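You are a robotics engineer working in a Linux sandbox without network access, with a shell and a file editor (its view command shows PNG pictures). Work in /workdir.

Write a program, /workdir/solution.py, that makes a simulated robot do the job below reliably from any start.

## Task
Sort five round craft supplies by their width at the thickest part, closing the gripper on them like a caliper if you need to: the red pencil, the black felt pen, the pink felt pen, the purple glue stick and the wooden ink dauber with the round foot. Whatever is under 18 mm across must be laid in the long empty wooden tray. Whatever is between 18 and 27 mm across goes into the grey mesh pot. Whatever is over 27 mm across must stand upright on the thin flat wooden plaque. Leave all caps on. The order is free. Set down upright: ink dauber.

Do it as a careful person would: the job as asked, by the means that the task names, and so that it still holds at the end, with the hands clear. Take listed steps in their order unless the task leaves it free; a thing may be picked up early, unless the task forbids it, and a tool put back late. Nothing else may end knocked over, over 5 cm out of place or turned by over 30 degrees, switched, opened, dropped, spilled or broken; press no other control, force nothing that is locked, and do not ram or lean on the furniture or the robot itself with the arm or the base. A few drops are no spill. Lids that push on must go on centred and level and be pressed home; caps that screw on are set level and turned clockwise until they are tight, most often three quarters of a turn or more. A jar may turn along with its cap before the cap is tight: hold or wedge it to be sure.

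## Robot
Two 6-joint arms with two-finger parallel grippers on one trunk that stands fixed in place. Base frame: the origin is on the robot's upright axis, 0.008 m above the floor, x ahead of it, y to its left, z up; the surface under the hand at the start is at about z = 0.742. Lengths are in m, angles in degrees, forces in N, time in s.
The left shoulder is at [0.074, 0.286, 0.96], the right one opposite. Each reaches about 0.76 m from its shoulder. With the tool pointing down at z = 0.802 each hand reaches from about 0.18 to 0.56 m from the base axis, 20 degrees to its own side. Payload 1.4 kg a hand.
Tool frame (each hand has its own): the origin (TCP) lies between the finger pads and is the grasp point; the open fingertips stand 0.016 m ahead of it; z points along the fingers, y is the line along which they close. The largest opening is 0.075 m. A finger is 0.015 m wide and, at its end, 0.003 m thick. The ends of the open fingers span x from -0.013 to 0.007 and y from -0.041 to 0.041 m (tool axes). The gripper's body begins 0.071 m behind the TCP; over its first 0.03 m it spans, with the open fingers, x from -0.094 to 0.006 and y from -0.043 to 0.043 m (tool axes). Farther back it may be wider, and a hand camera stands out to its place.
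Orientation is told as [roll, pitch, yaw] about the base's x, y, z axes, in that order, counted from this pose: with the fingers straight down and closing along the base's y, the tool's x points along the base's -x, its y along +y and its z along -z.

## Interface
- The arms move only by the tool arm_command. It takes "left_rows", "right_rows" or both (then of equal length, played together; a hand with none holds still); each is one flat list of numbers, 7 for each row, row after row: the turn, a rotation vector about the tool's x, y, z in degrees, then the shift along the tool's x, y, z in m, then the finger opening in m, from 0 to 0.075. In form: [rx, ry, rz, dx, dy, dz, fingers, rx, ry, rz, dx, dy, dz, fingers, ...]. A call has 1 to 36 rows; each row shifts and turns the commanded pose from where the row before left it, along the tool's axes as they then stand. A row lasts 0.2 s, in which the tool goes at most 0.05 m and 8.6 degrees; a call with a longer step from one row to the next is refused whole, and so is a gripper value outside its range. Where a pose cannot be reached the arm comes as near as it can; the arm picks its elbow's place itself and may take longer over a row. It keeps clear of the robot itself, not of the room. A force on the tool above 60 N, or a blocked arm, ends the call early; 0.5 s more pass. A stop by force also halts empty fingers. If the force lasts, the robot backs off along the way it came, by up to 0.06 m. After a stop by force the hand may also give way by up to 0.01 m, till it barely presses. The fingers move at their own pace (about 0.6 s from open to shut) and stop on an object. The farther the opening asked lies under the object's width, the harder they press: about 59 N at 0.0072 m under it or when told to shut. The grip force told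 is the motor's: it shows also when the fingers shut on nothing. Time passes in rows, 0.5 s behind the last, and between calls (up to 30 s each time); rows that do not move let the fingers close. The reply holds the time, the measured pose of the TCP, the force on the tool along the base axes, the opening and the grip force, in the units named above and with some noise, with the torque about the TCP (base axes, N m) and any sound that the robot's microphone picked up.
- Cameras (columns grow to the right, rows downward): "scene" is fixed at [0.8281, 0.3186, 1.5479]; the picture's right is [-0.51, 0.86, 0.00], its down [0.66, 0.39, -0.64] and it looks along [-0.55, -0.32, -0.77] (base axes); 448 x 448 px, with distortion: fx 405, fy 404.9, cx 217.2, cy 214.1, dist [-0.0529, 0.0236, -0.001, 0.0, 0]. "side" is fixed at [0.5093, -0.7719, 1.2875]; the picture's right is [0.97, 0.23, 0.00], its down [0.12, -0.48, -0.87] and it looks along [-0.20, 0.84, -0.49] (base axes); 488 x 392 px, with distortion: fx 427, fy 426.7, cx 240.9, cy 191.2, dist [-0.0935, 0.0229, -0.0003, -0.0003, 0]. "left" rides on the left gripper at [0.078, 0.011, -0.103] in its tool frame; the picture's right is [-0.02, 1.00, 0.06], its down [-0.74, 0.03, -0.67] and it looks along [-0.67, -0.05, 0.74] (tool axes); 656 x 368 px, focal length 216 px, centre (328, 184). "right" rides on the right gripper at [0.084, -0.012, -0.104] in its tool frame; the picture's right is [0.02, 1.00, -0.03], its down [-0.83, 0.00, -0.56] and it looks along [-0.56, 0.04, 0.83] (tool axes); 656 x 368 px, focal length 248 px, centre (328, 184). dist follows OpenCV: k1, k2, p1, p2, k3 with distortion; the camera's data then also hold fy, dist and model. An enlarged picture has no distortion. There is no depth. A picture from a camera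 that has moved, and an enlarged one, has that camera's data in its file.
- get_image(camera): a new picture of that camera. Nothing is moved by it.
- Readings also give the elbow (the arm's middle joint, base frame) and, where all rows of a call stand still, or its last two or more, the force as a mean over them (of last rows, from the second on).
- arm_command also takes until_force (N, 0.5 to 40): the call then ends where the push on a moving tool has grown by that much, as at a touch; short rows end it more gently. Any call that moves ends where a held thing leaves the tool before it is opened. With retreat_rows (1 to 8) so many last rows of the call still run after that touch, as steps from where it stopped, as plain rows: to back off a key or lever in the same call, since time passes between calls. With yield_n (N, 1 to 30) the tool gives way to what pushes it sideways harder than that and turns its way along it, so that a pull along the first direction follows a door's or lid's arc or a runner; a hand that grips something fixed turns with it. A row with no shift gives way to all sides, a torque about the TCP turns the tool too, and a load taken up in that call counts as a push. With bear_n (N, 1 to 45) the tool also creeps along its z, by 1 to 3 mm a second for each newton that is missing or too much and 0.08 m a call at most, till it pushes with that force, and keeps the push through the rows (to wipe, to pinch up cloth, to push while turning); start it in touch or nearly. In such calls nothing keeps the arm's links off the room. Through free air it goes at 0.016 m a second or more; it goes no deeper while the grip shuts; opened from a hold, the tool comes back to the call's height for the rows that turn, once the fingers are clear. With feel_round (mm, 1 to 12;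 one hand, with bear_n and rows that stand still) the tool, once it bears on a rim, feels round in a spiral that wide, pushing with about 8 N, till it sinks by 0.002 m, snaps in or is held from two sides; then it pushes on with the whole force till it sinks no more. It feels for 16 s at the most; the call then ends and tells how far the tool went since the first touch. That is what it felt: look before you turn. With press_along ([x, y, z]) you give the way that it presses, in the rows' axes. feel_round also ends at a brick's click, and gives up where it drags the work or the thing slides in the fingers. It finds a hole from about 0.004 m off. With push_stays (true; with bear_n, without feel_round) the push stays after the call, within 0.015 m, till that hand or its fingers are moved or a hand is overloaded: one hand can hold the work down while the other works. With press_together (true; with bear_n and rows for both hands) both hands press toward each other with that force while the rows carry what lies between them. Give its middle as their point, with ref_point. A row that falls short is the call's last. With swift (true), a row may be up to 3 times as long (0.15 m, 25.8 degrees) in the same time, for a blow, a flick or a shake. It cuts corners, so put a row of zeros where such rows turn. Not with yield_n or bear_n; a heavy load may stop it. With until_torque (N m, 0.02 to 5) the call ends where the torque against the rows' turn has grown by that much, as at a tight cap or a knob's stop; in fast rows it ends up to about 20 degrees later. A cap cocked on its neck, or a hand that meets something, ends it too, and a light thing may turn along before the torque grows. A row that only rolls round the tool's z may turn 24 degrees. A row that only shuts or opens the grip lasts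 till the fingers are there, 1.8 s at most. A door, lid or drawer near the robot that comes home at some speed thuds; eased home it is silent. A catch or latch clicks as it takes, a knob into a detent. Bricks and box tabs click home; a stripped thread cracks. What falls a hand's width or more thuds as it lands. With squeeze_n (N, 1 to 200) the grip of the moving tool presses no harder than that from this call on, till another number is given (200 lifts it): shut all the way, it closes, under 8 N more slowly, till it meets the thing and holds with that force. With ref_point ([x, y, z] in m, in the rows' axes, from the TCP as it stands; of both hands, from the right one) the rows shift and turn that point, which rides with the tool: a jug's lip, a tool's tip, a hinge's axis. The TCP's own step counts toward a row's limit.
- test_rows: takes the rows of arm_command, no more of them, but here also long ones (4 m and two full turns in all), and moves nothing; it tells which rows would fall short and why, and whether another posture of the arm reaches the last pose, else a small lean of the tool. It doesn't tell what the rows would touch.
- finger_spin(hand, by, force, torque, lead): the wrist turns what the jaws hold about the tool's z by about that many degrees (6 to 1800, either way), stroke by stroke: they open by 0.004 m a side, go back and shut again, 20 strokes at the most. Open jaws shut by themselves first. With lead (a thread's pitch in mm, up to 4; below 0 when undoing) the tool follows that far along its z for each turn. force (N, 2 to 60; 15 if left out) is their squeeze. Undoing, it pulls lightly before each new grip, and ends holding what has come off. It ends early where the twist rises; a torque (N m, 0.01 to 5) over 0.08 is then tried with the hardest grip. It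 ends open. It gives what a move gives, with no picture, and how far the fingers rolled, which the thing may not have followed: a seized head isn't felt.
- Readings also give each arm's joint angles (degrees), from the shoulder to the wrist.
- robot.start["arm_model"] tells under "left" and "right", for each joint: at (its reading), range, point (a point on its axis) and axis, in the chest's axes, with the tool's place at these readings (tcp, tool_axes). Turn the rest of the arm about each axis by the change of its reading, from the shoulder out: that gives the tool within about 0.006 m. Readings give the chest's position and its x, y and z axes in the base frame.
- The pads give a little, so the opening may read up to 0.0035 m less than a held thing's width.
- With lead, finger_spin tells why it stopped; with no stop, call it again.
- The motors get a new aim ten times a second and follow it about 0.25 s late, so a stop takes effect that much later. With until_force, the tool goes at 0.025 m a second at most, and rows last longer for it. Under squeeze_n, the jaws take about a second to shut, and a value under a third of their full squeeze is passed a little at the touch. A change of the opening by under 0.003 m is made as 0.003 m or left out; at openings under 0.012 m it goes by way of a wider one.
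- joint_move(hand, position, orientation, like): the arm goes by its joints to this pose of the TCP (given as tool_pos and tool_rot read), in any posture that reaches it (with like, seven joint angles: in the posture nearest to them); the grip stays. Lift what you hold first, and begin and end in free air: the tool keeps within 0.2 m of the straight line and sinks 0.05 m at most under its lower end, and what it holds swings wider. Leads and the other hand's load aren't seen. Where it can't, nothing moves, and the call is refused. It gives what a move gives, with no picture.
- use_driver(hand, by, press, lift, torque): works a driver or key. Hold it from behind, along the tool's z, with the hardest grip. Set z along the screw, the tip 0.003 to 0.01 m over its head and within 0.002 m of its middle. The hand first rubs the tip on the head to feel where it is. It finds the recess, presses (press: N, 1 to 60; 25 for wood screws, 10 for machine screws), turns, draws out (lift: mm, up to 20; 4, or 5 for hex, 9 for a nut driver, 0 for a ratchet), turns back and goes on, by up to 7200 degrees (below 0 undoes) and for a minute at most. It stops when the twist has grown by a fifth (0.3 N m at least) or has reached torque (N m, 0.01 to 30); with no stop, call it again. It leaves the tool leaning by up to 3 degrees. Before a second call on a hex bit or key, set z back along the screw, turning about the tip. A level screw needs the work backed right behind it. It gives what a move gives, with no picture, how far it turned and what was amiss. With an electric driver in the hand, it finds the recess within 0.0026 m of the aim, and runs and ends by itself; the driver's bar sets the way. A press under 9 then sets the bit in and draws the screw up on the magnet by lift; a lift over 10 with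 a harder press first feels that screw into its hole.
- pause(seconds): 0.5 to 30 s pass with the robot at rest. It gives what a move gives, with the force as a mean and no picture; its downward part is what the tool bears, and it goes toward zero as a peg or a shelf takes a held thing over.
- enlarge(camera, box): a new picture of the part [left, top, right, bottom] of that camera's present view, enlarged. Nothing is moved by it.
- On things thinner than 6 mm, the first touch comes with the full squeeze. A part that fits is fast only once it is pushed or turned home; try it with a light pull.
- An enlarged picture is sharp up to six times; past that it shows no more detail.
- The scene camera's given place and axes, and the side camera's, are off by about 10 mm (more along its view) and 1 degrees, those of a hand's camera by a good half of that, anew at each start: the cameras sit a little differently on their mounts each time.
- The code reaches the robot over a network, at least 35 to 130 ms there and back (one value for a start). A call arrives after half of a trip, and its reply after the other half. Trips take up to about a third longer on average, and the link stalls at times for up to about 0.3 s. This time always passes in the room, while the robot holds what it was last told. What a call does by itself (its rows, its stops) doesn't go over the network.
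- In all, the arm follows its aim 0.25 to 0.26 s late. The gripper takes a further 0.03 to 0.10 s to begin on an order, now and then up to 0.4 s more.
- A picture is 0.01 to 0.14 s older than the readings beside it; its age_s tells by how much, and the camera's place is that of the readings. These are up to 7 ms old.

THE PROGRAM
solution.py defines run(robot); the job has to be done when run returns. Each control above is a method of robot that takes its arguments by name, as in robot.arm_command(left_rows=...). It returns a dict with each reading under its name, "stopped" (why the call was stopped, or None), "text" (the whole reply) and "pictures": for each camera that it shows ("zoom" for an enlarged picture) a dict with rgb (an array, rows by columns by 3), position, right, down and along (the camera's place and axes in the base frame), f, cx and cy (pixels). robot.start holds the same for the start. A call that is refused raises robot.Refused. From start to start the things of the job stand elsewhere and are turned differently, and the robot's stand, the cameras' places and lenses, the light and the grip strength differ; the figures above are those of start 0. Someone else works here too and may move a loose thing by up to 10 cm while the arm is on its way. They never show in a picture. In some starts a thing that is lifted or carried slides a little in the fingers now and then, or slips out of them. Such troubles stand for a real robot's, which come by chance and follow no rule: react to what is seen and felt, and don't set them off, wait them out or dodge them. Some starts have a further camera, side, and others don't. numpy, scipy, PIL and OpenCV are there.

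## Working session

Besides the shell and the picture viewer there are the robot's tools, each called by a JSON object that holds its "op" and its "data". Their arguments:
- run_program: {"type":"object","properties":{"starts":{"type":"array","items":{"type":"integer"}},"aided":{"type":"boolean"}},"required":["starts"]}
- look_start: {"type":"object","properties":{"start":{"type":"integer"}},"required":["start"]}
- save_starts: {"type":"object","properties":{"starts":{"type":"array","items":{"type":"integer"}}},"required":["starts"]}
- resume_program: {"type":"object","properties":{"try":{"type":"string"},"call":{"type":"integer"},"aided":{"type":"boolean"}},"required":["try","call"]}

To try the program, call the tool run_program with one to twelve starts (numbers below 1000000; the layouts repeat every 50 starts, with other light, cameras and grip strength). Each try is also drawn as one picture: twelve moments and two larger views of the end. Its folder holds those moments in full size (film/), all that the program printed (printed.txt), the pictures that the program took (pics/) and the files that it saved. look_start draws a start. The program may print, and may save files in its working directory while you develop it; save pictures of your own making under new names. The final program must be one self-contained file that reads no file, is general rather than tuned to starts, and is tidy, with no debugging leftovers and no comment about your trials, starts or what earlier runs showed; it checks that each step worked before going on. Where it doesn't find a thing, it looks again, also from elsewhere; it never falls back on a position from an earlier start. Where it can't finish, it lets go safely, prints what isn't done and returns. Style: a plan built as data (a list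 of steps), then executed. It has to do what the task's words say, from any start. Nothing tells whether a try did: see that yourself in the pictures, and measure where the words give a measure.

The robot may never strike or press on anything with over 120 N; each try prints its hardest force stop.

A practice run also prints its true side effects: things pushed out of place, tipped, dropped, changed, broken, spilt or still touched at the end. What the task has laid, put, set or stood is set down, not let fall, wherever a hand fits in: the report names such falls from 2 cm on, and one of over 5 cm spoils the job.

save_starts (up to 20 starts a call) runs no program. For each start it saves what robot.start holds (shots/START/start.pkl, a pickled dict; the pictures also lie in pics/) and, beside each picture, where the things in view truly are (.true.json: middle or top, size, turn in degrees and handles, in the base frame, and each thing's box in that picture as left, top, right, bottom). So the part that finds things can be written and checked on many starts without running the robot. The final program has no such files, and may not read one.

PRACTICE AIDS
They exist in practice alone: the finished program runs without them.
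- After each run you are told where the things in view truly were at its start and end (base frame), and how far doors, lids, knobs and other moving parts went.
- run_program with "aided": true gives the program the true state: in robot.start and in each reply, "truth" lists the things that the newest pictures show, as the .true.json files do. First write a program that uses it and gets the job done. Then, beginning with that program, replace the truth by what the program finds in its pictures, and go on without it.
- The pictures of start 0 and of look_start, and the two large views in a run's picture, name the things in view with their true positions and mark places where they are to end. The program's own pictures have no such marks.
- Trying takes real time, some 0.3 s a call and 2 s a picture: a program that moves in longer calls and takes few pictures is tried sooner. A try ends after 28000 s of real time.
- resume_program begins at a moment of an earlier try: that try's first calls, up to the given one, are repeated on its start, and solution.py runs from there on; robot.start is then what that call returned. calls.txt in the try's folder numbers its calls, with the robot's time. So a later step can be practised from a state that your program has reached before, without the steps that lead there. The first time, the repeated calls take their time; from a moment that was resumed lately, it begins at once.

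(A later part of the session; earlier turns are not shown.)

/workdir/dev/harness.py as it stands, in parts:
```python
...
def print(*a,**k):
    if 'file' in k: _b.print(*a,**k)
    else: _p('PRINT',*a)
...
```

{"op": "run_program", "data": {"starts": [35,36,37,38,39,40,41,42,43,44]}}

```text
start 35: the program ran to its end; ended at 250 s after 132 calls; force stops 0; side effects: none; picture: runs/024_start35/film.png
truly, at the start (base frame, m): black felt pen middle [0.278, 0.204, 0.76], turned -93.0 degrees; pencil tray top [0.329, 0.048, 0.757], turned 48.0 degrees; pink felt pen middle [0.252, -0.085, 0.76], turned -93.0 degrees; red pencil middle [0.277, -0.258, 0.757], turned -99.0 degrees; ink dauber middle [0.411, -0.171, 0.786], turned -95.0 degrees; plaque 2 face top [0.493, -0.254, 0.758], turned 146.0 degrees; glue stick middle [0.436, -0.324, 0.796], turned -101.0 degrees; pen pot top [0.532, -0.096, 0.757], turned 72.0 degrees; glue stick cap middle [0.436, -0.324, 0.835], turned -101.0 degrees; wooden plaque middle [0.493, -0.254, 0.756], turned 146.0 degrees; crumpled pink paper ball middle [0.482, -0.38, 0.767], turned -42.0 degrees; black felt pen cap middle [0.227, 0.207, 0.76], turned -93.0 degrees; pen pot middle [0.532, -0.096, 0.8], turned 72.0 degrees; rubber stamp middle [0.638, -0.323, 0.791], turned -95.0 degrees; lilac blossom paper middle [0.639, 0.324, 0.755], its own corners [[0.679, 0.397, 0.754], [0.671, 0.247, 0.754], [0.671, 0.247, 0.754], [0.679, 0.397, 0.754]], 51% lying open; pencil tray middle [0.329, 0.048, 0.76], turned 48.0 degrees
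truly, at the end (base frame, m): black felt pen middle [0.33, 0.048, 0.763], turned -42.0 degrees; pencil tray top [0.332, 0.046, 0.757], turned 48.0 degrees; pink felt pen middle [0.357, 0.026, 0.763], turned -42.0 degrees; red pencil middle [0.304, 0.069, 0.76], turned -132.0 degrees; ink dauber middle [0.492, -0.254, 0.79], turned -109.0 degrees; plaque 2 face top [0.493, -0.254, 0.758], turned 146.0 degrees; glue stick middle [0.534, -0.093, 0.799], turned -74.0 degrees; pen pot top [0.532, -0.096, 0.757], turned 72.0 degrees; crumpled pink paper ball middle [0.482, -0.38, 0.767], turned -42.0 degrees; wooden plaque middle [0.493, -0.254, 0.756], turned 146.0 degrees
truly, parts that move: ink pad lid turns from 0 (shut) to 120 (open) degrees: -0 at the start, -0 to -0 on the way, -0 at the end; sharpener crank turns from 0 (shut) to 360 (open) degrees: 0 at the start, 0 to 0 on the way, 0 at the end
ink dauber: 31.1 mm across, goes to the plaque
glue stick: 25.8 mm across, goes to the pot
red pencil: 7.4 mm across, goes to the tray
pink felt pen: 12.3 mm across, goes to the tray
black felt pen: 11.9 mm across, goes to the tray
All five supplies are sorted.

start 36: the program ran to its end; ended at 250 s after 130 calls; force stops 0; side effects: none; picture: runs/024_start36/film.png
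truly, at the start (base frame, m): black felt pen middle [0.251, 0.254, 0.764], turned -89.0 degrees; pencil tray top [0.305, 0.11, 0.761], turned 108.0 degrees; pink felt pen middle [0.247, -0.036, 0.764], turned -89.0 degrees; red pencil middle [0.291, -0.154, 0.761], turned 79.0 degrees; ink dauber middle [0.423, -0.102, 0.79], turned -11.0 degrees; plaque 2 face top [0.491, -0.16, 0.762], turned 167.0 degrees; glue stick middle [0.303, -0.314, 0.796], turned -94.0 degrees; pen pot top [0.524, -0.007, 0.762], turned -26.0 degrees; glue stick cap middle [0.303, -0.314, 0.831], turned -94.0 degrees; crumpled pink paper ball middle [0.521, -0.263, 0.77], turned -96.0 degrees; wooden plaque middle [0.491, -0.16, 0.76], turned 167.0 degrees; bone folder middle [0.521, 0.144, 0.761], turned -60.0 degrees; black felt pen cap middle [0.2, 0.253, 0.764], turned -89.0 degrees; pencil tray middle [0.305, 0.11, 0.764], turned 108.0 degrees; lilac blossom paper middle [0.602, 0.401, 0.759], its own corners [[0.636, 0.477, 0.758], [0.64, 0.327, 0.758], [0.639, 0.327, 0.758], [0.636, 0.477, 0.758]], 51% lying open; rubber stamp middle [0.66, -0.247, 0.795], turned -114.0 degrees
truly, at the end (base frame, m): black felt pen middle [0.273, 0.1, 0.767], turned -162.0 degrees; pencil tray top [0.305, 0.11, 0.761], turned 108.0 degrees; pink felt pen middle [0.338, 0.119, 0.767], turned -162.0 degrees; red pencil middle [0.304, 0.107, 0.764], turned 109.0 degrees; ink dauber middle [0.49, -0.159, 0.794], turned -22.0 degrees; plaque 2 face top [0.491, -0.16, 0.762], turned 167.0 degrees; glue stick middle [0.523, -0.01, 0.799], turned -59.0 degrees; pen pot top [0.524, -0.007, 0.762], turned -26.0 degrees; pink felt pen cap middle [0.322, 0.167, 0.767], turned -162.0 degrees; black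 felt pen cap middle [0.257, 0.148, 0.767], turned -162.0 degrees; crumpled green paper ball middle [0.474, 0.711, 0.771], turned -89.0 degrees; cotton swab middle [0.595, 0.509, 0.801], turned -51.0 degrees; cotton swab middle [0.594, 0.513, 0.796], turned -76.0 degrees; cotton swab middle [0.596, 0.512, 0.796], turned -119.0 degrees; cotton swab middle [0.596, 0.522, 0.796], turned -167.0 degrees; cotton swab middle [0.598, 0.507, 0.795], turned -159.0 degrees
truly, parts that move: sharpener crank turns from 0 (shut) to 360 (open) degrees: 0 at the start, 0 to 0 on the way, 0 at the end; ink pad lid turns from 0 (shut) to 120 (open) degrees: -0 at the start, -0 to -0 on the way, -0 at the end
ink dauber: 31.0 mm across, goes to the plaque
black felt pen: 12.1 mm across, goes to the tray
pink felt pen: 12.2 mm across, goes to the tray
red pencil: 7.4 mm across, goes to the tray
glue stick: 23.6 mm across, goes to the pot
All five supplies are sorted.

start 37: the program ran to its end; ended at 273 s after 138 calls; force stops 0; side effects: none; picture: runs/024_start37/film.png
truly, at the start (base frame, m): black felt pen middle [0.246, 0.267, 0.754], turned -86.0 degrees; pencil tray top [0.344, 0.138, 0.751], turned 71.0 degrees; pink felt pen middle [0.257, -0.023, 0.754], turned -86.0 degrees; red pencil middle [0.356, -0.101, 0.751], turned -82.0 degrees; ink dauber middle [0.415, -0.109, 0.78], turned 45.0 degrees; plaque 2 face top [0.529, -0.163, 0.752], turned -145.0 degrees; glue stick middle [0.402, -0.291, 0.787], turned -96.0 degrees; pen pot top [0.54, -0.035, 0.752], turned 19.0 degrees; glue stick cap middle [0.402, -0.291, 0.823], turned -96.0 degrees; crumpled pink paper ball middle [0.556, -0.264, 0.761], turned -75.0 degrees; pencil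 tray middle [0.344, 0.138, 0.754], turned 71.0 degrees; wooden plaque middle [0.529, -0.163, 0.75], turned -145.0 degrees; black felt pen cap middle [0.196, 0.263, 0.754], turned -86.0 degrees; rubber stamp middle [0.632, -0.248, 0.785], turned -49.0 degrees; lilac blossom paper middle [0.59, 0.431, 0.749], its own corners [[0.62, 0.509, 0.748], [0.631, 0.359, 0.748], [0.631, 0.359, 0.748], [0.62, 0.509, 0.748]], 51% lying open; bone folder middle [0.61, 0.141, 0.751], turned -49.0 degrees
truly, at the end (base frame, m): black felt pen middle [0.31, 0.151, 0.757], turned -20.0 degrees; pencil tray top [0.344, 0.138, 0.751], turned 71.0 degrees; pink felt pen middle [0.377, 0.128, 0.757], turned -20.0 degrees; red pencil middle [0.343, 0.138, 0.754], turned 71.0 degrees; ink dauber middle [0.528, -0.163, 0.784], turned 32.0 degrees; plaque 2 face top [0.528, -0.164, 0.752], turned -145.0 degrees; glue stick middle [0.543, -0.033, 0.791], turned -43.0 degrees; pen pot top [0.54, -0.035, 0.752], turned 19.0 degrees; lilac blossom paper middle [0.59, 0.431, 0.749], its own corners [[0.62, 0.509, 0.748], [0.631, 0.359, 0.748], [0.631, 0.359, 0.748], [0.62, 0.509, 0.748]], 51% lying open; pencil tray middle [0.344, 0.138, 0.754], turned 71.0 degrees; red paper vase middle [0.589, 0.639, 0.771], turned -105.0 degrees; crumpled pink paper ball middle [0.556, -0.264, 0.761], turned -75.0 degrees; black felt pen cap middle [0.293, 0.103, 0.757], turned -20.0 degrees
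truly, parts that move: sharpener crank turns from 0 (shut) to 360 (open) degrees: 0 at the start, 0 to 0 on the way, 0 at the end; ink pad lid turns from 0 (shut) to 120 (open) degrees: -0 at the start, -0 to -0 on the way, -0 at the end
ink dauber: 31.3 mm across, goes to the plaque
black felt pen: 12.1 mm across, goes to the tray
pink felt pen: 12.3 mm across, goes to the tray
red pencil: 7.4 mm across, goes to the tray
glue stick: 24.3 mm across, goes to the pot
All five supplies are sorted.

start 38: the program ran to its end; ended at 240 s after 123 calls; force stops 0; side effects: none; picture: runs/024_start38/film.png
truly, at the start (base frame, m): black felt pen middle [0.291, 0.249, 0.754], turned -87.0 degrees; pencil tray top [0.332, 0.063, 0.75], turned -9.0 degrees; pink felt pen middle [0.298, -0.041, 0.754], turned -87.0 degrees; red pencil middle [0.347, -0.159, 0.751], turned -105.0 degrees; ink dauber middle [0.457, -0.111, 0.78], turned -15.0 degrees; plaque 2 face top [0.555, -0.15, 0.751], turned 54.0 degrees; glue stick middle [0.383, -0.32, 0.784], turned -88.0 degrees; pen pot top [0.563, 0.017, 0.752], turned -59.0 degrees; glue stick cap middle [0.383, -0.32, 0.818], turned -88.0 degrees; crumpled pink paper ball middle [0.561, -0.291, 0.76], turned -98.0 degrees; black felt pen cap middle [0.241, 0.246, 0.754], turned -87.0 degrees; wooden plaque middle [0.555, -0.15, 0.749], turned 54.0 degrees; rubber stamp middle [0.626, -0.248, 0.784], turned -73.0 degrees; bone folder middle [0.599, 0.154, 0.751], turned -65.0 degrees; pencil tray middle [0.332, 0.063, 0.753], turned -9.0 degrees; lilac blossom paper middle [0.637, 0.409, 0.749], its own corners [[0.668, 0.486, 0.748], [0.677, 0.336, 0.748], [0.677, 0.336, 0.748], [0.668, 0.486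, 0.748]], 51% lying open
truly, at the end (base frame, m): black felt pen middle [0.335, 0.097, 0.757], turned -100.0 degrees; pencil tray top [0.332, 0.063, 0.75], turned -9.0 degrees; pink felt pen middle [0.333, 0.062, 0.757], turned -99.0 degrees; red pencil middle [0.325, 0.03, 0.754], turned 171.0 degrees; ink dauber middle [0.552, -0.151, 0.784], turned -24.0 degrees; plaque 2 face top [0.555, -0.15, 0.751], turned 54.0 degrees; glue stick middle [0.554, 0.013, 0.788], turned -56.0 degrees; pen pot top [0.563, 0.017, 0.752], turned -58.0 degrees; crumpled green paper ball middle [0.497, 0.714, 0.76], turned -87.0 degrees; crumpled pink paper ball middle [0.561, -0.291, 0.76], turned -98.0 degrees; cotton swab middle [0.63, 0.579, 0.781], turned -63.0 degrees; black felt pen cap middle [0.285, 0.105, 0.757], turned -100.0 degrees; red paper vase middle [0.627, 0.58, 0.768], turned -80.0 degrees; lilac blossom paper middle [0.637, 0.409, 0.749], its own corners [[0.668, 0.486, 0.748], [0.677, 0.336, 0.748], [0.677, 0.336, 0.748], [0.668, 0.486, 0.748]], 51% lying open
truly, parts that move: ink pad lid turns from 0 (shut) to 120 (open) degrees: -0 at the start, -0 to -0 on the way, -0 at the end; sharpener crank turns from 0 (shut) to 360 (open) degrees: 0 at the start, 0 to 0 on the way, 0 at the end
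ink dauber: 31.1 mm across, goes to the plaque
red pencil: 7.3 mm across, goes to the tray
black felt pen: 12.6 mm across, goes to the tray
pink felt pen: 12.4 mm across, goes to the tray
glue stick: 22.8 mm across, goes to the pot
All five supplies are sorted.

start 39: the program ran to its end; ended at 250 s after 132 calls; force stops 0; side effects: none; picture: runs/024_start39/film.png
truly, at the start (base frame, m): black felt pen middle [0.239, 0.336, 0.76], turned -83.0 degrees; pencil tray top [0.311, 0.202, 0.757], turned -115.0 degrees; pink felt pen middle [0.264, 0.047, 0.76], turned -83.0 degrees; red pencil middle [0.393, -0.121, 0.758], turned 94.0 degrees; ink dauber middle [0.425, -0.03, 0.787], turned 147.0 degrees; plaque 2 face top [0.545, -0.104, 0.758], turned -52.0 degrees; glue stick middle [0.435, -0.162, 0.794], turned -103.0 degrees; pen pot top [0.539, 0.091, 0.758], turned -82.0 degrees; glue stick cap middle [0.435, -0.162, 0.83], turned -103.0 degrees; crumpled pink paper ball middle [0.521, -0.251, 0.768], turned -64.0 degrees; pencil tray middle [0.311, 0.202, 0.76], turned -115.0 degrees; black felt pen cap middle [0.189, 0.33, 0.76], turned -83.0 degrees; bone folder middle [0.604, 0.224, 0.757], turned 48.0 degrees; pen pot middle [0.539, 0.091, 0.806], turned -82.0 degrees; wooden plaque middle [0.545, -0.104, 0.756], turned -52.0 degrees; lilac blossom paper middle [0.574, 0.518, 0.756], its own corners [[0.6, 0.597, 0.754], [0.618, 0.448, 0.754], [0.618, 0.448, 0.755], [0.6, 0.597, 0.755]], 51% lying open
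truly, at the end (base frame, m): black felt pen middle [0.34, 0.188, 0.763], turned -25.0 degrees; pencil tray top [0.316, 0.198, 0.757], turned -115.0 degrees; pink felt pen middle [0.28, 0.217, 0.763], turned -26.0 degrees; red pencil middle [0.306, 0.2, 0.761], turned -115.0 degrees; ink dauber middle [0.543, -0.104, 0.791], turned 133.0 degrees; plaque 2 face top [0.545, -0.104, 0.758], turned -52.0 degrees; glue stick middle [0.545, 0.096, 0.798], turned -34.0 degrees; pen pot top [0.539, 0.091, 0.758], turned -82.0 degrees; pencil tray middle [0.316, 0.198, 0.76], turned -115.0 degrees; pink felt pen cap middle [0.258, 0.171, 0.763], turned -26.0 degrees; lilac blossom paper middle [0.574, 0.518, 0.756], its own corners [[0.6, 0.597, 0.754], [0.618, 0.448, 0.754], [0.618, 0.448, 0.755], [0.6, 0.597, 0.755]], 51% lying open; black felt pen cap middle [0.318, 0.142, 0.763], turned -25.0 degrees; crumpled green paper ball middle [0.412, 0.779, 0.768], turned -139.0 degrees; crumpled pink paper ball middle [0.521, -0.251, 0.768], turned -64.0 degrees
truly, parts that move: sharpener crank turns from 0 (shut) to 360 (open) degrees: 0 at the start, 0 to 0 on the way, 0 at the end; ink pad lid turns from 0 (shut) to 120 (open) degrees: -0 at the start, -0 to -0 on the way, -0 at the end
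ink dauber: 31.1 mm across, goes to the plaque
pink felt pen: 11.8 mm across, goes to the tray
black felt pen: 11.9 mm across, goes to the tray
glue stick: 24.3 mm across, goes to the pot
red pencil: 7.5 mm across, goes to the tray
All five supplies are sorted.

start 40: the program ran to its end; ended at 271 s after 134 calls; force stops 0; side effects: none; picture: runs/024_start40/film.png
truly, at the start (base frame, m): black felt pen middle [0.259, 0.285, 0.753], turned -92.0 degrees; pencil tray top [0.404, 0.192, 0.75], turned 88.0 degrees; pink felt pen middle [0.239, -0.005, 0.753], turned -92.0 degrees; red pencil middle [0.261, -0.126, 0.751], turned 117.0 degrees; ink dauber middle [0.371, -0.107, 0.779], turned 53.0 degrees; plaque 2 face top [0.494, -0.12, 0.751], turned -20.0 degrees; glue stick middle [0.4, -0.23, 0.785], turned -85.0 degrees; pen pot top [0.52, -0.03, 0.751], turned -156.0 degrees; glue stick cap middle [0.4, -0.23, 0.821], turned -85.0 degrees; crumpled pink paper ball middle [0.502, -0.346, 0.76], turned -91.0 degrees; pencil tray middle [0.404, 0.192, 0.753], turned 88.0 degrees; black felt pen cap middle [0.208, 0.286, 0.753], turned -92.0 degrees; wooden plaque middle [0.494, -0.12, 0.749], turned -20.0 degrees; rubber stamp middle [0.612, -0.243, 0.784], turned -56.0 degrees; shavings tray middle [0.649, -0.343, 0.772], turned -92.0 degrees; lilac blossom paper middle [0.618, 0.412, 0.749], its own corners [[0.657, 0.486, 0.747], [0.651, 0.336, 0.747], [0.651, 0.336, 0.747], [0.657, 0.486, 0.747]], 51% lying open
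truly, at the end (base frame, m): black felt pen middle [0.404, 0.194, 0.756], turned -3.0 degrees; pencil tray top [0.404, 0.192, 0.75], turned 88.0 degrees; pink felt pen middle [0.434, 0.192, 0.756], turned -2.0 degrees; red pencil middle [0.365, 0.198, 0.754], turned 88.0 degrees; ink dauber middle [0.493, -0.117, 0.783], turned -56.0 degrees; plaque 2 face top [0.494, -0.12, 0.751], turned -20.0 degrees; glue stick middle [0.52, -0.03, 0.789], turned -63.0 degrees; pen pot top [0.52, -0.03, 0.751], turned -156.0 degrees; crumpled pink paper ball middle [0.502, -0.346, 0.76], turned -91.0 degrees; pencil tray middle [0.404, 0.192, 0.753], turned 88.0 degrees; crumpled green paper ball middle [0.461, 0.758, 0.761], turned -47.0 degrees; black felt pen cap middle [0.402, 0.144, 0.756], turned -3.0 degrees; lilac blossom paper middle [0.618, 0.412, 0.749], its own corners [[0.657, 0.486, 0.747], [0.651, 0.336, 0.747], [0.651, 0.336, 0.747], [0.657, 0.486, 0.747]], 51% lying open; pink felt pen cap middle [0.432, 0.141, 0.756], turned -2.0 degrees
truly, parts that move: ink pad lid turns from 0 (shut) to 120 (open) degrees: -0 at the start, -0 to -0 on the way, -0 at the end; sharpener crank turns from 0 (shut) to 360 (open) degrees: 0 at the start, 0 to 0 on the way, 0 at the end
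ink dauber: 31.1 mm across, goes to the plaque
red pencil: 7.3 mm across, goes to the tray
pink felt pen: 11.9 mm across, goes to the tray
black felt pen: 11.8 mm across, goes to the tray
glue stick: 23.3 mm across, goes to the pot
All five supplies are sorted.

start 41: the program ran to its end; ended at 242 s after 128 calls; force stops 0; side effects: none; picture: runs/024_start41/film.png
truly, at the start (base frame, m): black felt pen middle [0.313, 0.215, 0.749], turned -96.0 degrees; pencil tray top [0.372, 0.055, 0.746], turned 168.0 degrees; pink felt pen middle [0.272, -0.072, 0.749], turned -96.0 degrees; red pencil middle [0.308, -0.211, 0.747], turned -95.0 degrees; ink dauber middle [0.396, -0.317, 0.776], turned 104.0 degrees; plaque 2 face top [0.488, -0.24, 0.747], turned -44.0 degrees; glue stick middle [0.427, -0.193, 0.781], turned -86.0 degrees; pen pot top [0.548, -0.131, 0.747], turned 57.0 degrees; glue stick cap middle [0.427, -0.193, 0.816], turned -86.0 degrees; black felt pen cap middle [0.263, 0.221, 0.749], turned -96.0 degrees; crumpled pink paper ball middle [0.462, -0.407, 0.757], turned -84.0 degrees; wooden plaque middle [0.488, -0.24, 0.745], turned -44.0 degrees; pink felt pen cap middle [0.221, -0.066, 0.749], turned -96.0 degrees; pen pot middle [0.548, -0.131, 0.79], turned 57.0 degrees; pencil tray middle [0.372, 0.055, 0.749], turned 168.0 degrees; rubber stamp middle [0.588, -0.361, 0.78], turned -102.0 degrees
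truly, at the end (base frame, m): black felt pen middle [0.381, 0.088, 0.752], turned -102.0 degrees; pencil tray top [0.372, 0.055, 0.746], turned 168.0 degrees; pink felt pen middle [0.372, 0.052, 0.752], turned -101.0 degrees; red pencil middle [0.365, 0.022, 0.75], turned 168.0 degrees; ink dauber middle [0.487, -0.24, 0.78], turned 115.0 degrees; plaque 2 face top [0.488, -0.24, 0.747], turned -44.0 degrees; glue stick middle [0.545, -0.132, 0.785], turned -44.0 degrees; pen pot top [0.548, -0.131, 0.747], turned 57.0 degrees; crumpled pink paper ball middle [0.462, -0.407, 0.757], turned -84.0 degrees; wooden plaque middle [0.488, -0.24, 0.745], turned -44.0 degrees; rubber stamp middle [0.588, -0.361, 0.78], turned -102.0 degrees; crumpled green paper ball middle [0.593, 0.64, 0.757], turned -96.0 degrees; black felt pen cap middle [0.332, 0.099, 0.752], turned -102.0 degrees
truly, parts that move: ink pad lid turns from 0 (shut) to 120 (open) degrees: -0 at the start, -0 to -0 on the way, -0 at the end; sharpener crank turns from 0 (shut) to 360 (open) degrees: 0 at the start, 0 to 0 on the way, 0 at the end
ink dauber: 31.2 mm across, goes to the plaque
red pencil: 7.4 mm across, goes to the tray
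black felt pen: 12.0 mm across, goes to the tray
pink felt pen: 12.2 mm across, goes to the tray
glue stick: 23.0 mm across, goes to the pot
All five supplies are sorted.

start 42: the program ran to its end; ended at 252 s after 127 calls; force stops 0; side effects: none; picture: runs/024_start42/film.png
truly, at the start (base frame, m): black felt pen middle [0.267, 0.333, 0.762], turned -83.0 degrees; pencil tray top [0.447, 0.339, 0.759], turned -102.0 degrees; pink felt pen middle [0.291, 0.043, 0.762], turned -83.0 degrees; red pencil middle [0.339, -0.098, 0.76], turned -175.0 degrees; ink dauber middle [0.456, -0.049, 0.789], turned -119.0 degrees; plaque 2 face top [0.579, -0.045, 0.76], turned 129.0 degrees; glue stick middle [0.53, -0.118, 0.797], turned -82.0 degrees; pen pot top [0.579, 0.091, 0.76], turned -171.0 degrees; pencil tray middle [0.447, 0.339, 0.762], turned -102.0 degrees; crumpled pink paper ball middle [0.56, -0.231, 0.769], turned -83.0 degrees; black felt pen cap middle [0.216, 0.327, 0.762], turned -83.0 degrees; bone folder middle [0.547, 0.18, 0.759], turned 25.0 degrees; glue stick cap middle [0.53, -0.118, 0.835], turned -82.0 degrees; rubber stamp middle [0.628, -0.185, 0.793], turned -33.0 degrees; pen pot middle [0.579, 0.091, 0.803], turned -171.0 degrees; lilac blossom paper middle [0.602, 0.513, 0.758], its own corners [[0.629, 0.592, 0.756], [0.646, 0.443, 0.756], [0.646, 0.443, 0.757], [0.629, 0.592, 0.757]], 51% lying open
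truly, at the end (base frame, m): black felt pen middle [0.477, 0.329, 0.765], turned 169.0 degrees; pencil tray top [0.447, 0.339, 0.759], turned -102.0 degrees; pink felt pen middle [0.411, 0.349, 0.765], turned -13.0 degrees; red pencil middle [0.445, 0.339, 0.763], turned -102.0 degrees; ink dauber middle [0.579, -0.045, 0.793], turned -125.0 degrees; plaque 2 face top [0.579, -0.045, 0.76], turned 129.0 degrees; glue stick middle [0.577, 0.091, 0.801], turned -63.0 degrees; pen pot top [0.579, 0.091, 0.76], turned -171.0 degrees; pink felt pen cap middle [0.399, 0.3, 0.765], turned -13.0 degrees; pencil tray middle [0.447, 0.339, 0.762], turned -102.0 degrees; black felt pen cap middle [0.487, 0.378, 0.765], turned 169.0 degrees; crumpled green paper ball middle [0.414, 0.778, 0.77], turned -29.0 degrees; lilac blossom paper middle [0.602, 0.513, 0.758], its own corners [[0.629, 0.592, 0.756], [0.646, 0.443, 0.756], [0.646, 0.443, 0.757], [0.629, 0.592, 0.757]], 51% lying open; red paper vase middle [0.594, 0.633, 0.78], turned -64.0 degrees; crumpled pink paper ball middle [0.56, -0.231, 0.769], turned -83.0 degrees
truly, parts that move: sharpener crank turns from 0 (shut) to 360 (open) degrees: 0 at the start, 0 to 0 on the way, 0 at the end; ink pad lid turns from 0 (shut) to 120 (open) degrees: -0 at the start, -0 to -0 on the way, -0 at the end
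ink dauber: 30.9 mm across, goes to the plaque
pink felt pen: 12.3 mm across, goes to the tray
black felt pen: 12.1 mm across, goes to the tray
red pencil: 7.6 mm across, goes to the tray
glue stick: 25.1 mm across, goes to the pot
All five supplies are sorted.

start 43: the program ran to its end; ended at 243 s after 125 calls; force stops 0; side effects: none; picture: runs/024_start43/film.png
truly, at the start (base frame, m): black felt pen middle [0.274, 0.224, 0.752], turned -89.0 degrees; pencil tray top [0.436, 0.174, 0.748], turned -96.0 degrees; pink felt pen middle [0.269, -0.066, 0.752], turned -89.0 degrees; red pencil middle [0.348, -0.121, 0.749], turned -166.0 degrees; ink dauber middle [0.428, -0.175, 0.778], turned -29.0 degrees; plaque 2 face top [0.525, -0.237, 0.749], turned 51.0 degrees; glue stick middle [0.342, -0.302, 0.782], turned -108.0 degrees; pen pot top [0.536, -0.015, 0.749], turned -151.0 degrees; glue stick cap middle [0.342, -0.302, 0.816], turned -108.0 degrees; black felt pen cap middle [0.224, 0.223, 0.752], turned -89.0 degrees; pencil tray middle [0.436, 0.174, 0.751], turned -96.0 degrees; pink felt pen cap middle [0.218, -0.067, 0.752], turned -89.0 degrees; wooden plaque middle [0.525, -0.237, 0.747], turned 51.0 degrees; crumpled pink paper ball middle [0.522, -0.326, 0.758], turned -92.0 degrees; pen pot middle [0.536, -0.015, 0.793], turned -151.0 degrees; rubber stamp middle [0.655, -0.279, 0.782], turned -78.0 degrees
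truly, at the end (base frame, m): black felt pen middle [0.467, 0.169, 0.755], turned 174.0 degrees; pencil tray top [0.437, 0.174, 0.748], turned -96.0 degrees; pink felt pen middle [0.435, 0.171, 0.755], turned 173.0 degrees; red pencil middle [0.401, 0.179, 0.752], turned -97.0 degrees; ink dauber middle [0.526, -0.237, 0.782], turned -40.0 degrees; plaque 2 face top [0.525, -0.237, 0.749], turned 51.0 degrees; glue stick middle [0.532, -0.016, 0.786], turned -77.0 degrees; pen pot top [0.535, -0.014, 0.749], turned -152.0 degrees; crumpled green paper ball middle [0.444, 0.689, 0.759], turned -60.0 degrees; crumpled pink paper ball middle [0.522, -0.326, 0.758], turned -92.0 degrees; pink felt pen cap middle [0.441, 0.221, 0.755], turned 173.0 degrees; black felt pen cap middle [0.472, 0.219, 0.755], turned 174.0 degrees; pencil tray middle [0.437, 0.174, 0.751], turned -96.0 degrees; wooden plaque middle [0.525, -0.237, 0.747], turned 51.0 degrees; cotton swab middle [0.646, 0.482, 0.784], turned -41.0 degrees; cotton swab middle [0.644, 0.486, 0.78], turned -66.0 degrees
truly, parts that move: ink pad lid turns from 0 (shut) to 120 (open) degrees: -0 at the start, -0 to -0 on the way, -0 at the end
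ink dauber: 31.3 mm across, goes to the plaque
red pencil: 7.5 mm across, goes to the tray
black felt pen: 12.1 mm across, goes to the tray
pink felt pen: 12.3 mm across, goes to the tray
glue stick: 22.8 mm across, goes to the pot
All five supplies are sorted.

start 44: the program ran to its end; ended at 238 s after 127 calls; force stops 0; side effects: none; picture: runs/024_start44/film.png
truly, at the start (base frame, m): black felt pen middle [0.241, 0.302, 0.752], turned -90.0 degrees; pencil tray top [0.286, 0.148, 0.749], turned -164.0 degrees; pink felt pen middle [0.23, 0.012, 0.752], turned -90.0 degrees; red pencil middle [0.266, -0.051, 0.75], turned 175.0 degrees; ink dauber middle [0.377, -0.101, 0.779], turned -101.0 degrees; plaque 2 face top [0.475, -0.179, 0.75], turned -90.0 degrees; glue stick middle [0.407, -0.195, 0.785], turned -84.0 degrees; pen pot top [0.459, -0.012, 0.75], turned 88.0 degrees; glue stick cap middle [0.407, -0.195, 0.822], turned -84.0 degrees; crumpled pink paper ball middle [0.469, -0.299, 0.759], turned -147.0 degrees; wooden plaque middle [0.475, -0.179, 0.748], turned -90.0 degrees; rubber stamp middle [0.564, -0.234, 0.783], turned -97.0 degrees; bone folder middle [0.533, 0.162, 0.749], turned 15.0 degrees; pencil tray middle [0.286, 0.148, 0.752], turned -164.0 degrees; black felt pen cap middle [0.19, 0.302, 0.752], turned -90.0 degrees; lilac blossom paper middle [0.595, 0.441, 0.748], its own corners [[0.632, 0.516, 0.746], [0.631, 0.366, 0.746], [0.631, 0.366, 0.747], [0.632, 0.516, 0.747]], 51% lying open
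truly, at the end (base frame, m): black felt pen middle [0.296, 0.116, 0.755], turned -73.0 degrees; pencil tray top [0.286, 0.147, 0.749], turned -164.0 degrees; pink felt pen middle [0.276, 0.181, 0.755], turned -74.0 degrees; red pencil middle [0.283, 0.146, 0.753], turned -164.0 degrees; ink dauber middle [0.474, -0.178, 0.783], turned -117.0 degrees; plaque 2 face top [0.475, -0.179, 0.75], turned -90.0 degrees; glue stick middle [0.46, -0.013, 0.79], turned -45.0 degrees; pen pot top [0.459, -0.012, 0.75], turned 88.0 degrees; crumpled pink paper ball middle [0.469, -0.299, 0.759], turned -147.0 degrees; pink felt pen cap middle [0.227, 0.167, 0.755], turned -74.0 degrees; pencil tray middle [0.286, 0.147, 0.752], turned -164.0 degrees; lilac blossom paper middle [0.595, 0.441, 0.748], its own corners [[0.632, 0.516, 0.746], [0.631, 0.366, 0.746], [0.631, 0.366, 0.747], [0.632, 0.516, 0.747]], 51% lying open; cotton swab middle [0.618, 0.542, 0.782], turned -101.0 degrees; cotton swab middle [0.625, 0.536, 0.783], turned -9.0 degrees; cotton swab middle [0.631, 0.538, 0.782], turned -93.0 degrees; red paper vase middle [0.628, 0.542, 0.767], turned -43.0 degrees
truly, parts that move: sharpener crank turns from 0 (shut) to 360 (open) degrees: 0 at the start, 0 to 0 on the way, 0 at the end; ink pad lid turns from 0 (shut) to 120 (open) degrees: -0 at the start, -0 to -0 on the way, -0 at the end
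ink dauber: 31.1 mm across, goes to the plaque
black felt pen: 11.9 mm across, goes to the tray
pink felt pen: 12.1 mm across, goes to the tray
glue stick: 23.9 mm across, goes to the pot
red pencil: 7.6 mm across, goes to the tray
All five supplies are sorted.
```

```bash
cd /workdir && export OMP_NUM_THREADS=1 && ls runs/024_start35 runs/024_start35/pics | tail -14; cat runs/024_start3*/printed.txt runs/024_start4*/printed.txt | grep -v -E "mm across" | sort | uniq -c
cat > dev/t14.py <<'E'
import glob,cv2,numpy as np,json
ims=[]
for s in range(35,45):
    f=sorted(glob.glob(f'runs/024_start{s}/film/*.png'))[-1]
    im=cv2.imread(f)[190:400,10:400]
    im=cv2.resize(im,None,fx=1.7,fy=1.7,interpolation=cv2.INTER_CUBIC);cv2.putText(im,str(s),(5,25),0,.9,(0,0,255),2);ims.append(im)
cv2.imwrite('dev/a.png',np.vstack([np.hstack(ims[i:i+2]) for i in range(0,10,2)]))
E
python dev/t14.py
python - <<'E'
import numpy as np
# tray xy,yaw ; black, pink (xy,yaw) ; pencil ; dauber ; plaque ; glue ; pot
D={35:((.332,.046,48),(.33,.048,-42),(.357,.026,-42),(.304,.069,-132),(.492,-.254,.79),(.493,-.254,.758),(.534,-.093,.799),(.532,-.096,.757)),
36:((.305,.11,108),(.273,.1,-162),(.338,.119,-162),(.304,.107,109),(.49,-.159,.794),(.491,-.16,.762),(.523,-.01,.799),(.524,-.007,.762)),
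37:((.344,.138,71),(.31,.151,-20),(.377,.128,-20),(.343,.138,71),(.528,-.163,.784),(.528,-.164,.752),(.543,-.033,.791),(.54,-.035,.752)),
38:((.332,.063,-9),(.335,.097,-100),(.333,.062,-99),(.325,.03,171),(.552,-.151,.784),(.555,-.15,.751),(.554,.013,.788),(.563,.017,.752)),
39:((.316,.198,-115),(.34,.188,-25),(.28,.217,-26),(.306,.2,-115),(.543,-.104,.791),(.545,-.104,.758),(.545,.096,.798),(.539,.091,.758)),
40:((.404,.192,88),(.404,.194,-3),(.434,.192,-2),(.365,.198,88),(.493,-.117,.783),(.494,-.12,.751),(.52,-.03,.789),(.52,-.03,.751)),
41:((.372,.055,168),(.381,.088,-102),(.372,.052,-101),(.365,.022,168),(.487,-.24,.78),(.488,-.24,.747),(.545,-.132,.785),(.548,-.131,.747)),
42:((.447,.339,-102),(.477,.329,169),(.411,.349,-13),(.445,.339,-102),(.579,-.045,.793),(.579,-.045,.76),(.577,.091,.801),(.579,.091,.76)),
43:((.437,.174,-96),(.467,.169,174),(.435,.171,173),(.401,.179,-97),(.526,-.237,.782),(.525,-.237,.749),(.532,-.016,.786),(.535,-.014,.749)),
44:((.286,.147,-164),(.296,.116,-73),(.276,.181,-74),(.283,.146,-164),(.474,-.178,.783),(.475,-.179,.75),(.46,-.013,.79),(.459,-.012,.75))}
u=lambda a:np.array([np.cos(np.radians(a)),np.sin(np.radians(a))])
for s,(t,b,p,r,d,q,g,o) in D.items():
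    R=np.array([u(t[2]),u(t[2]+90)]);m=[]
    for it,L,off in((b,.133,90),(p,.133,90),(r,.175,0)):
        e=np.array([np.array(it[:2])+k*L/2*u(it[2]+off)-t[:2] for k in(-1,1)])@R.T
        m.append(int(((np.array([.096,.0585])-np.abs(e)).min())*1000))
    print(s,'tray margins mm',m,'dauber off/height',round(np.hypot(d[0]-q[0],d[1]-q[1])*1000),round((d[2]-q[2])*1000),'glue off/height',round(np.hypot(g[0]-o[0],g[1]-o[1])*1000),round((g[2]-o[2])*1000))
E
```

```text
144_left.json
144_left.png
146_left.json
146_left.png
149_left.json
149_left.png
152_zoom.json
152_zoom.png
153_zoom.json
153_zoom.png
155_left.json
155_left.png
159_right.json
159_right.png
     10 All five supplies are sorted.
35 tray margins mm [29, 26, 6] dauber off/height 1 32 glue off/height 4 42
36 tray margins mm [24, 24, 5] dauber off/height 1 32 glue off/height 3 37
37 tray margins mm [20, 22, 8] dauber off/height 1 32 glue off/height 4 39
38 tray margins mm [23, 28, 6] dauber off/height 3 33 glue off/height 10 36
39 tray margins mm [28, 16, 6] dauber off/height 2 33 glue off/height 8 40
40 tray margins mm [27, 28, 3] dauber off/height 3 32 glue off/height 0 38
41 tray margins mm [24, 28, 8] dauber off/height 1 33 glue off/height 3 38
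42 tray margins mm [25, 20, 8] dauber off/height 0 33 glue off/height 2 41
43 tray margins mm [27, 26, 7] dauber off/height 1 33 glue off/height 4 37
44 tray margins mm [24, 23, 5] dauber off/height 1 33 glue off/height 1 40
```

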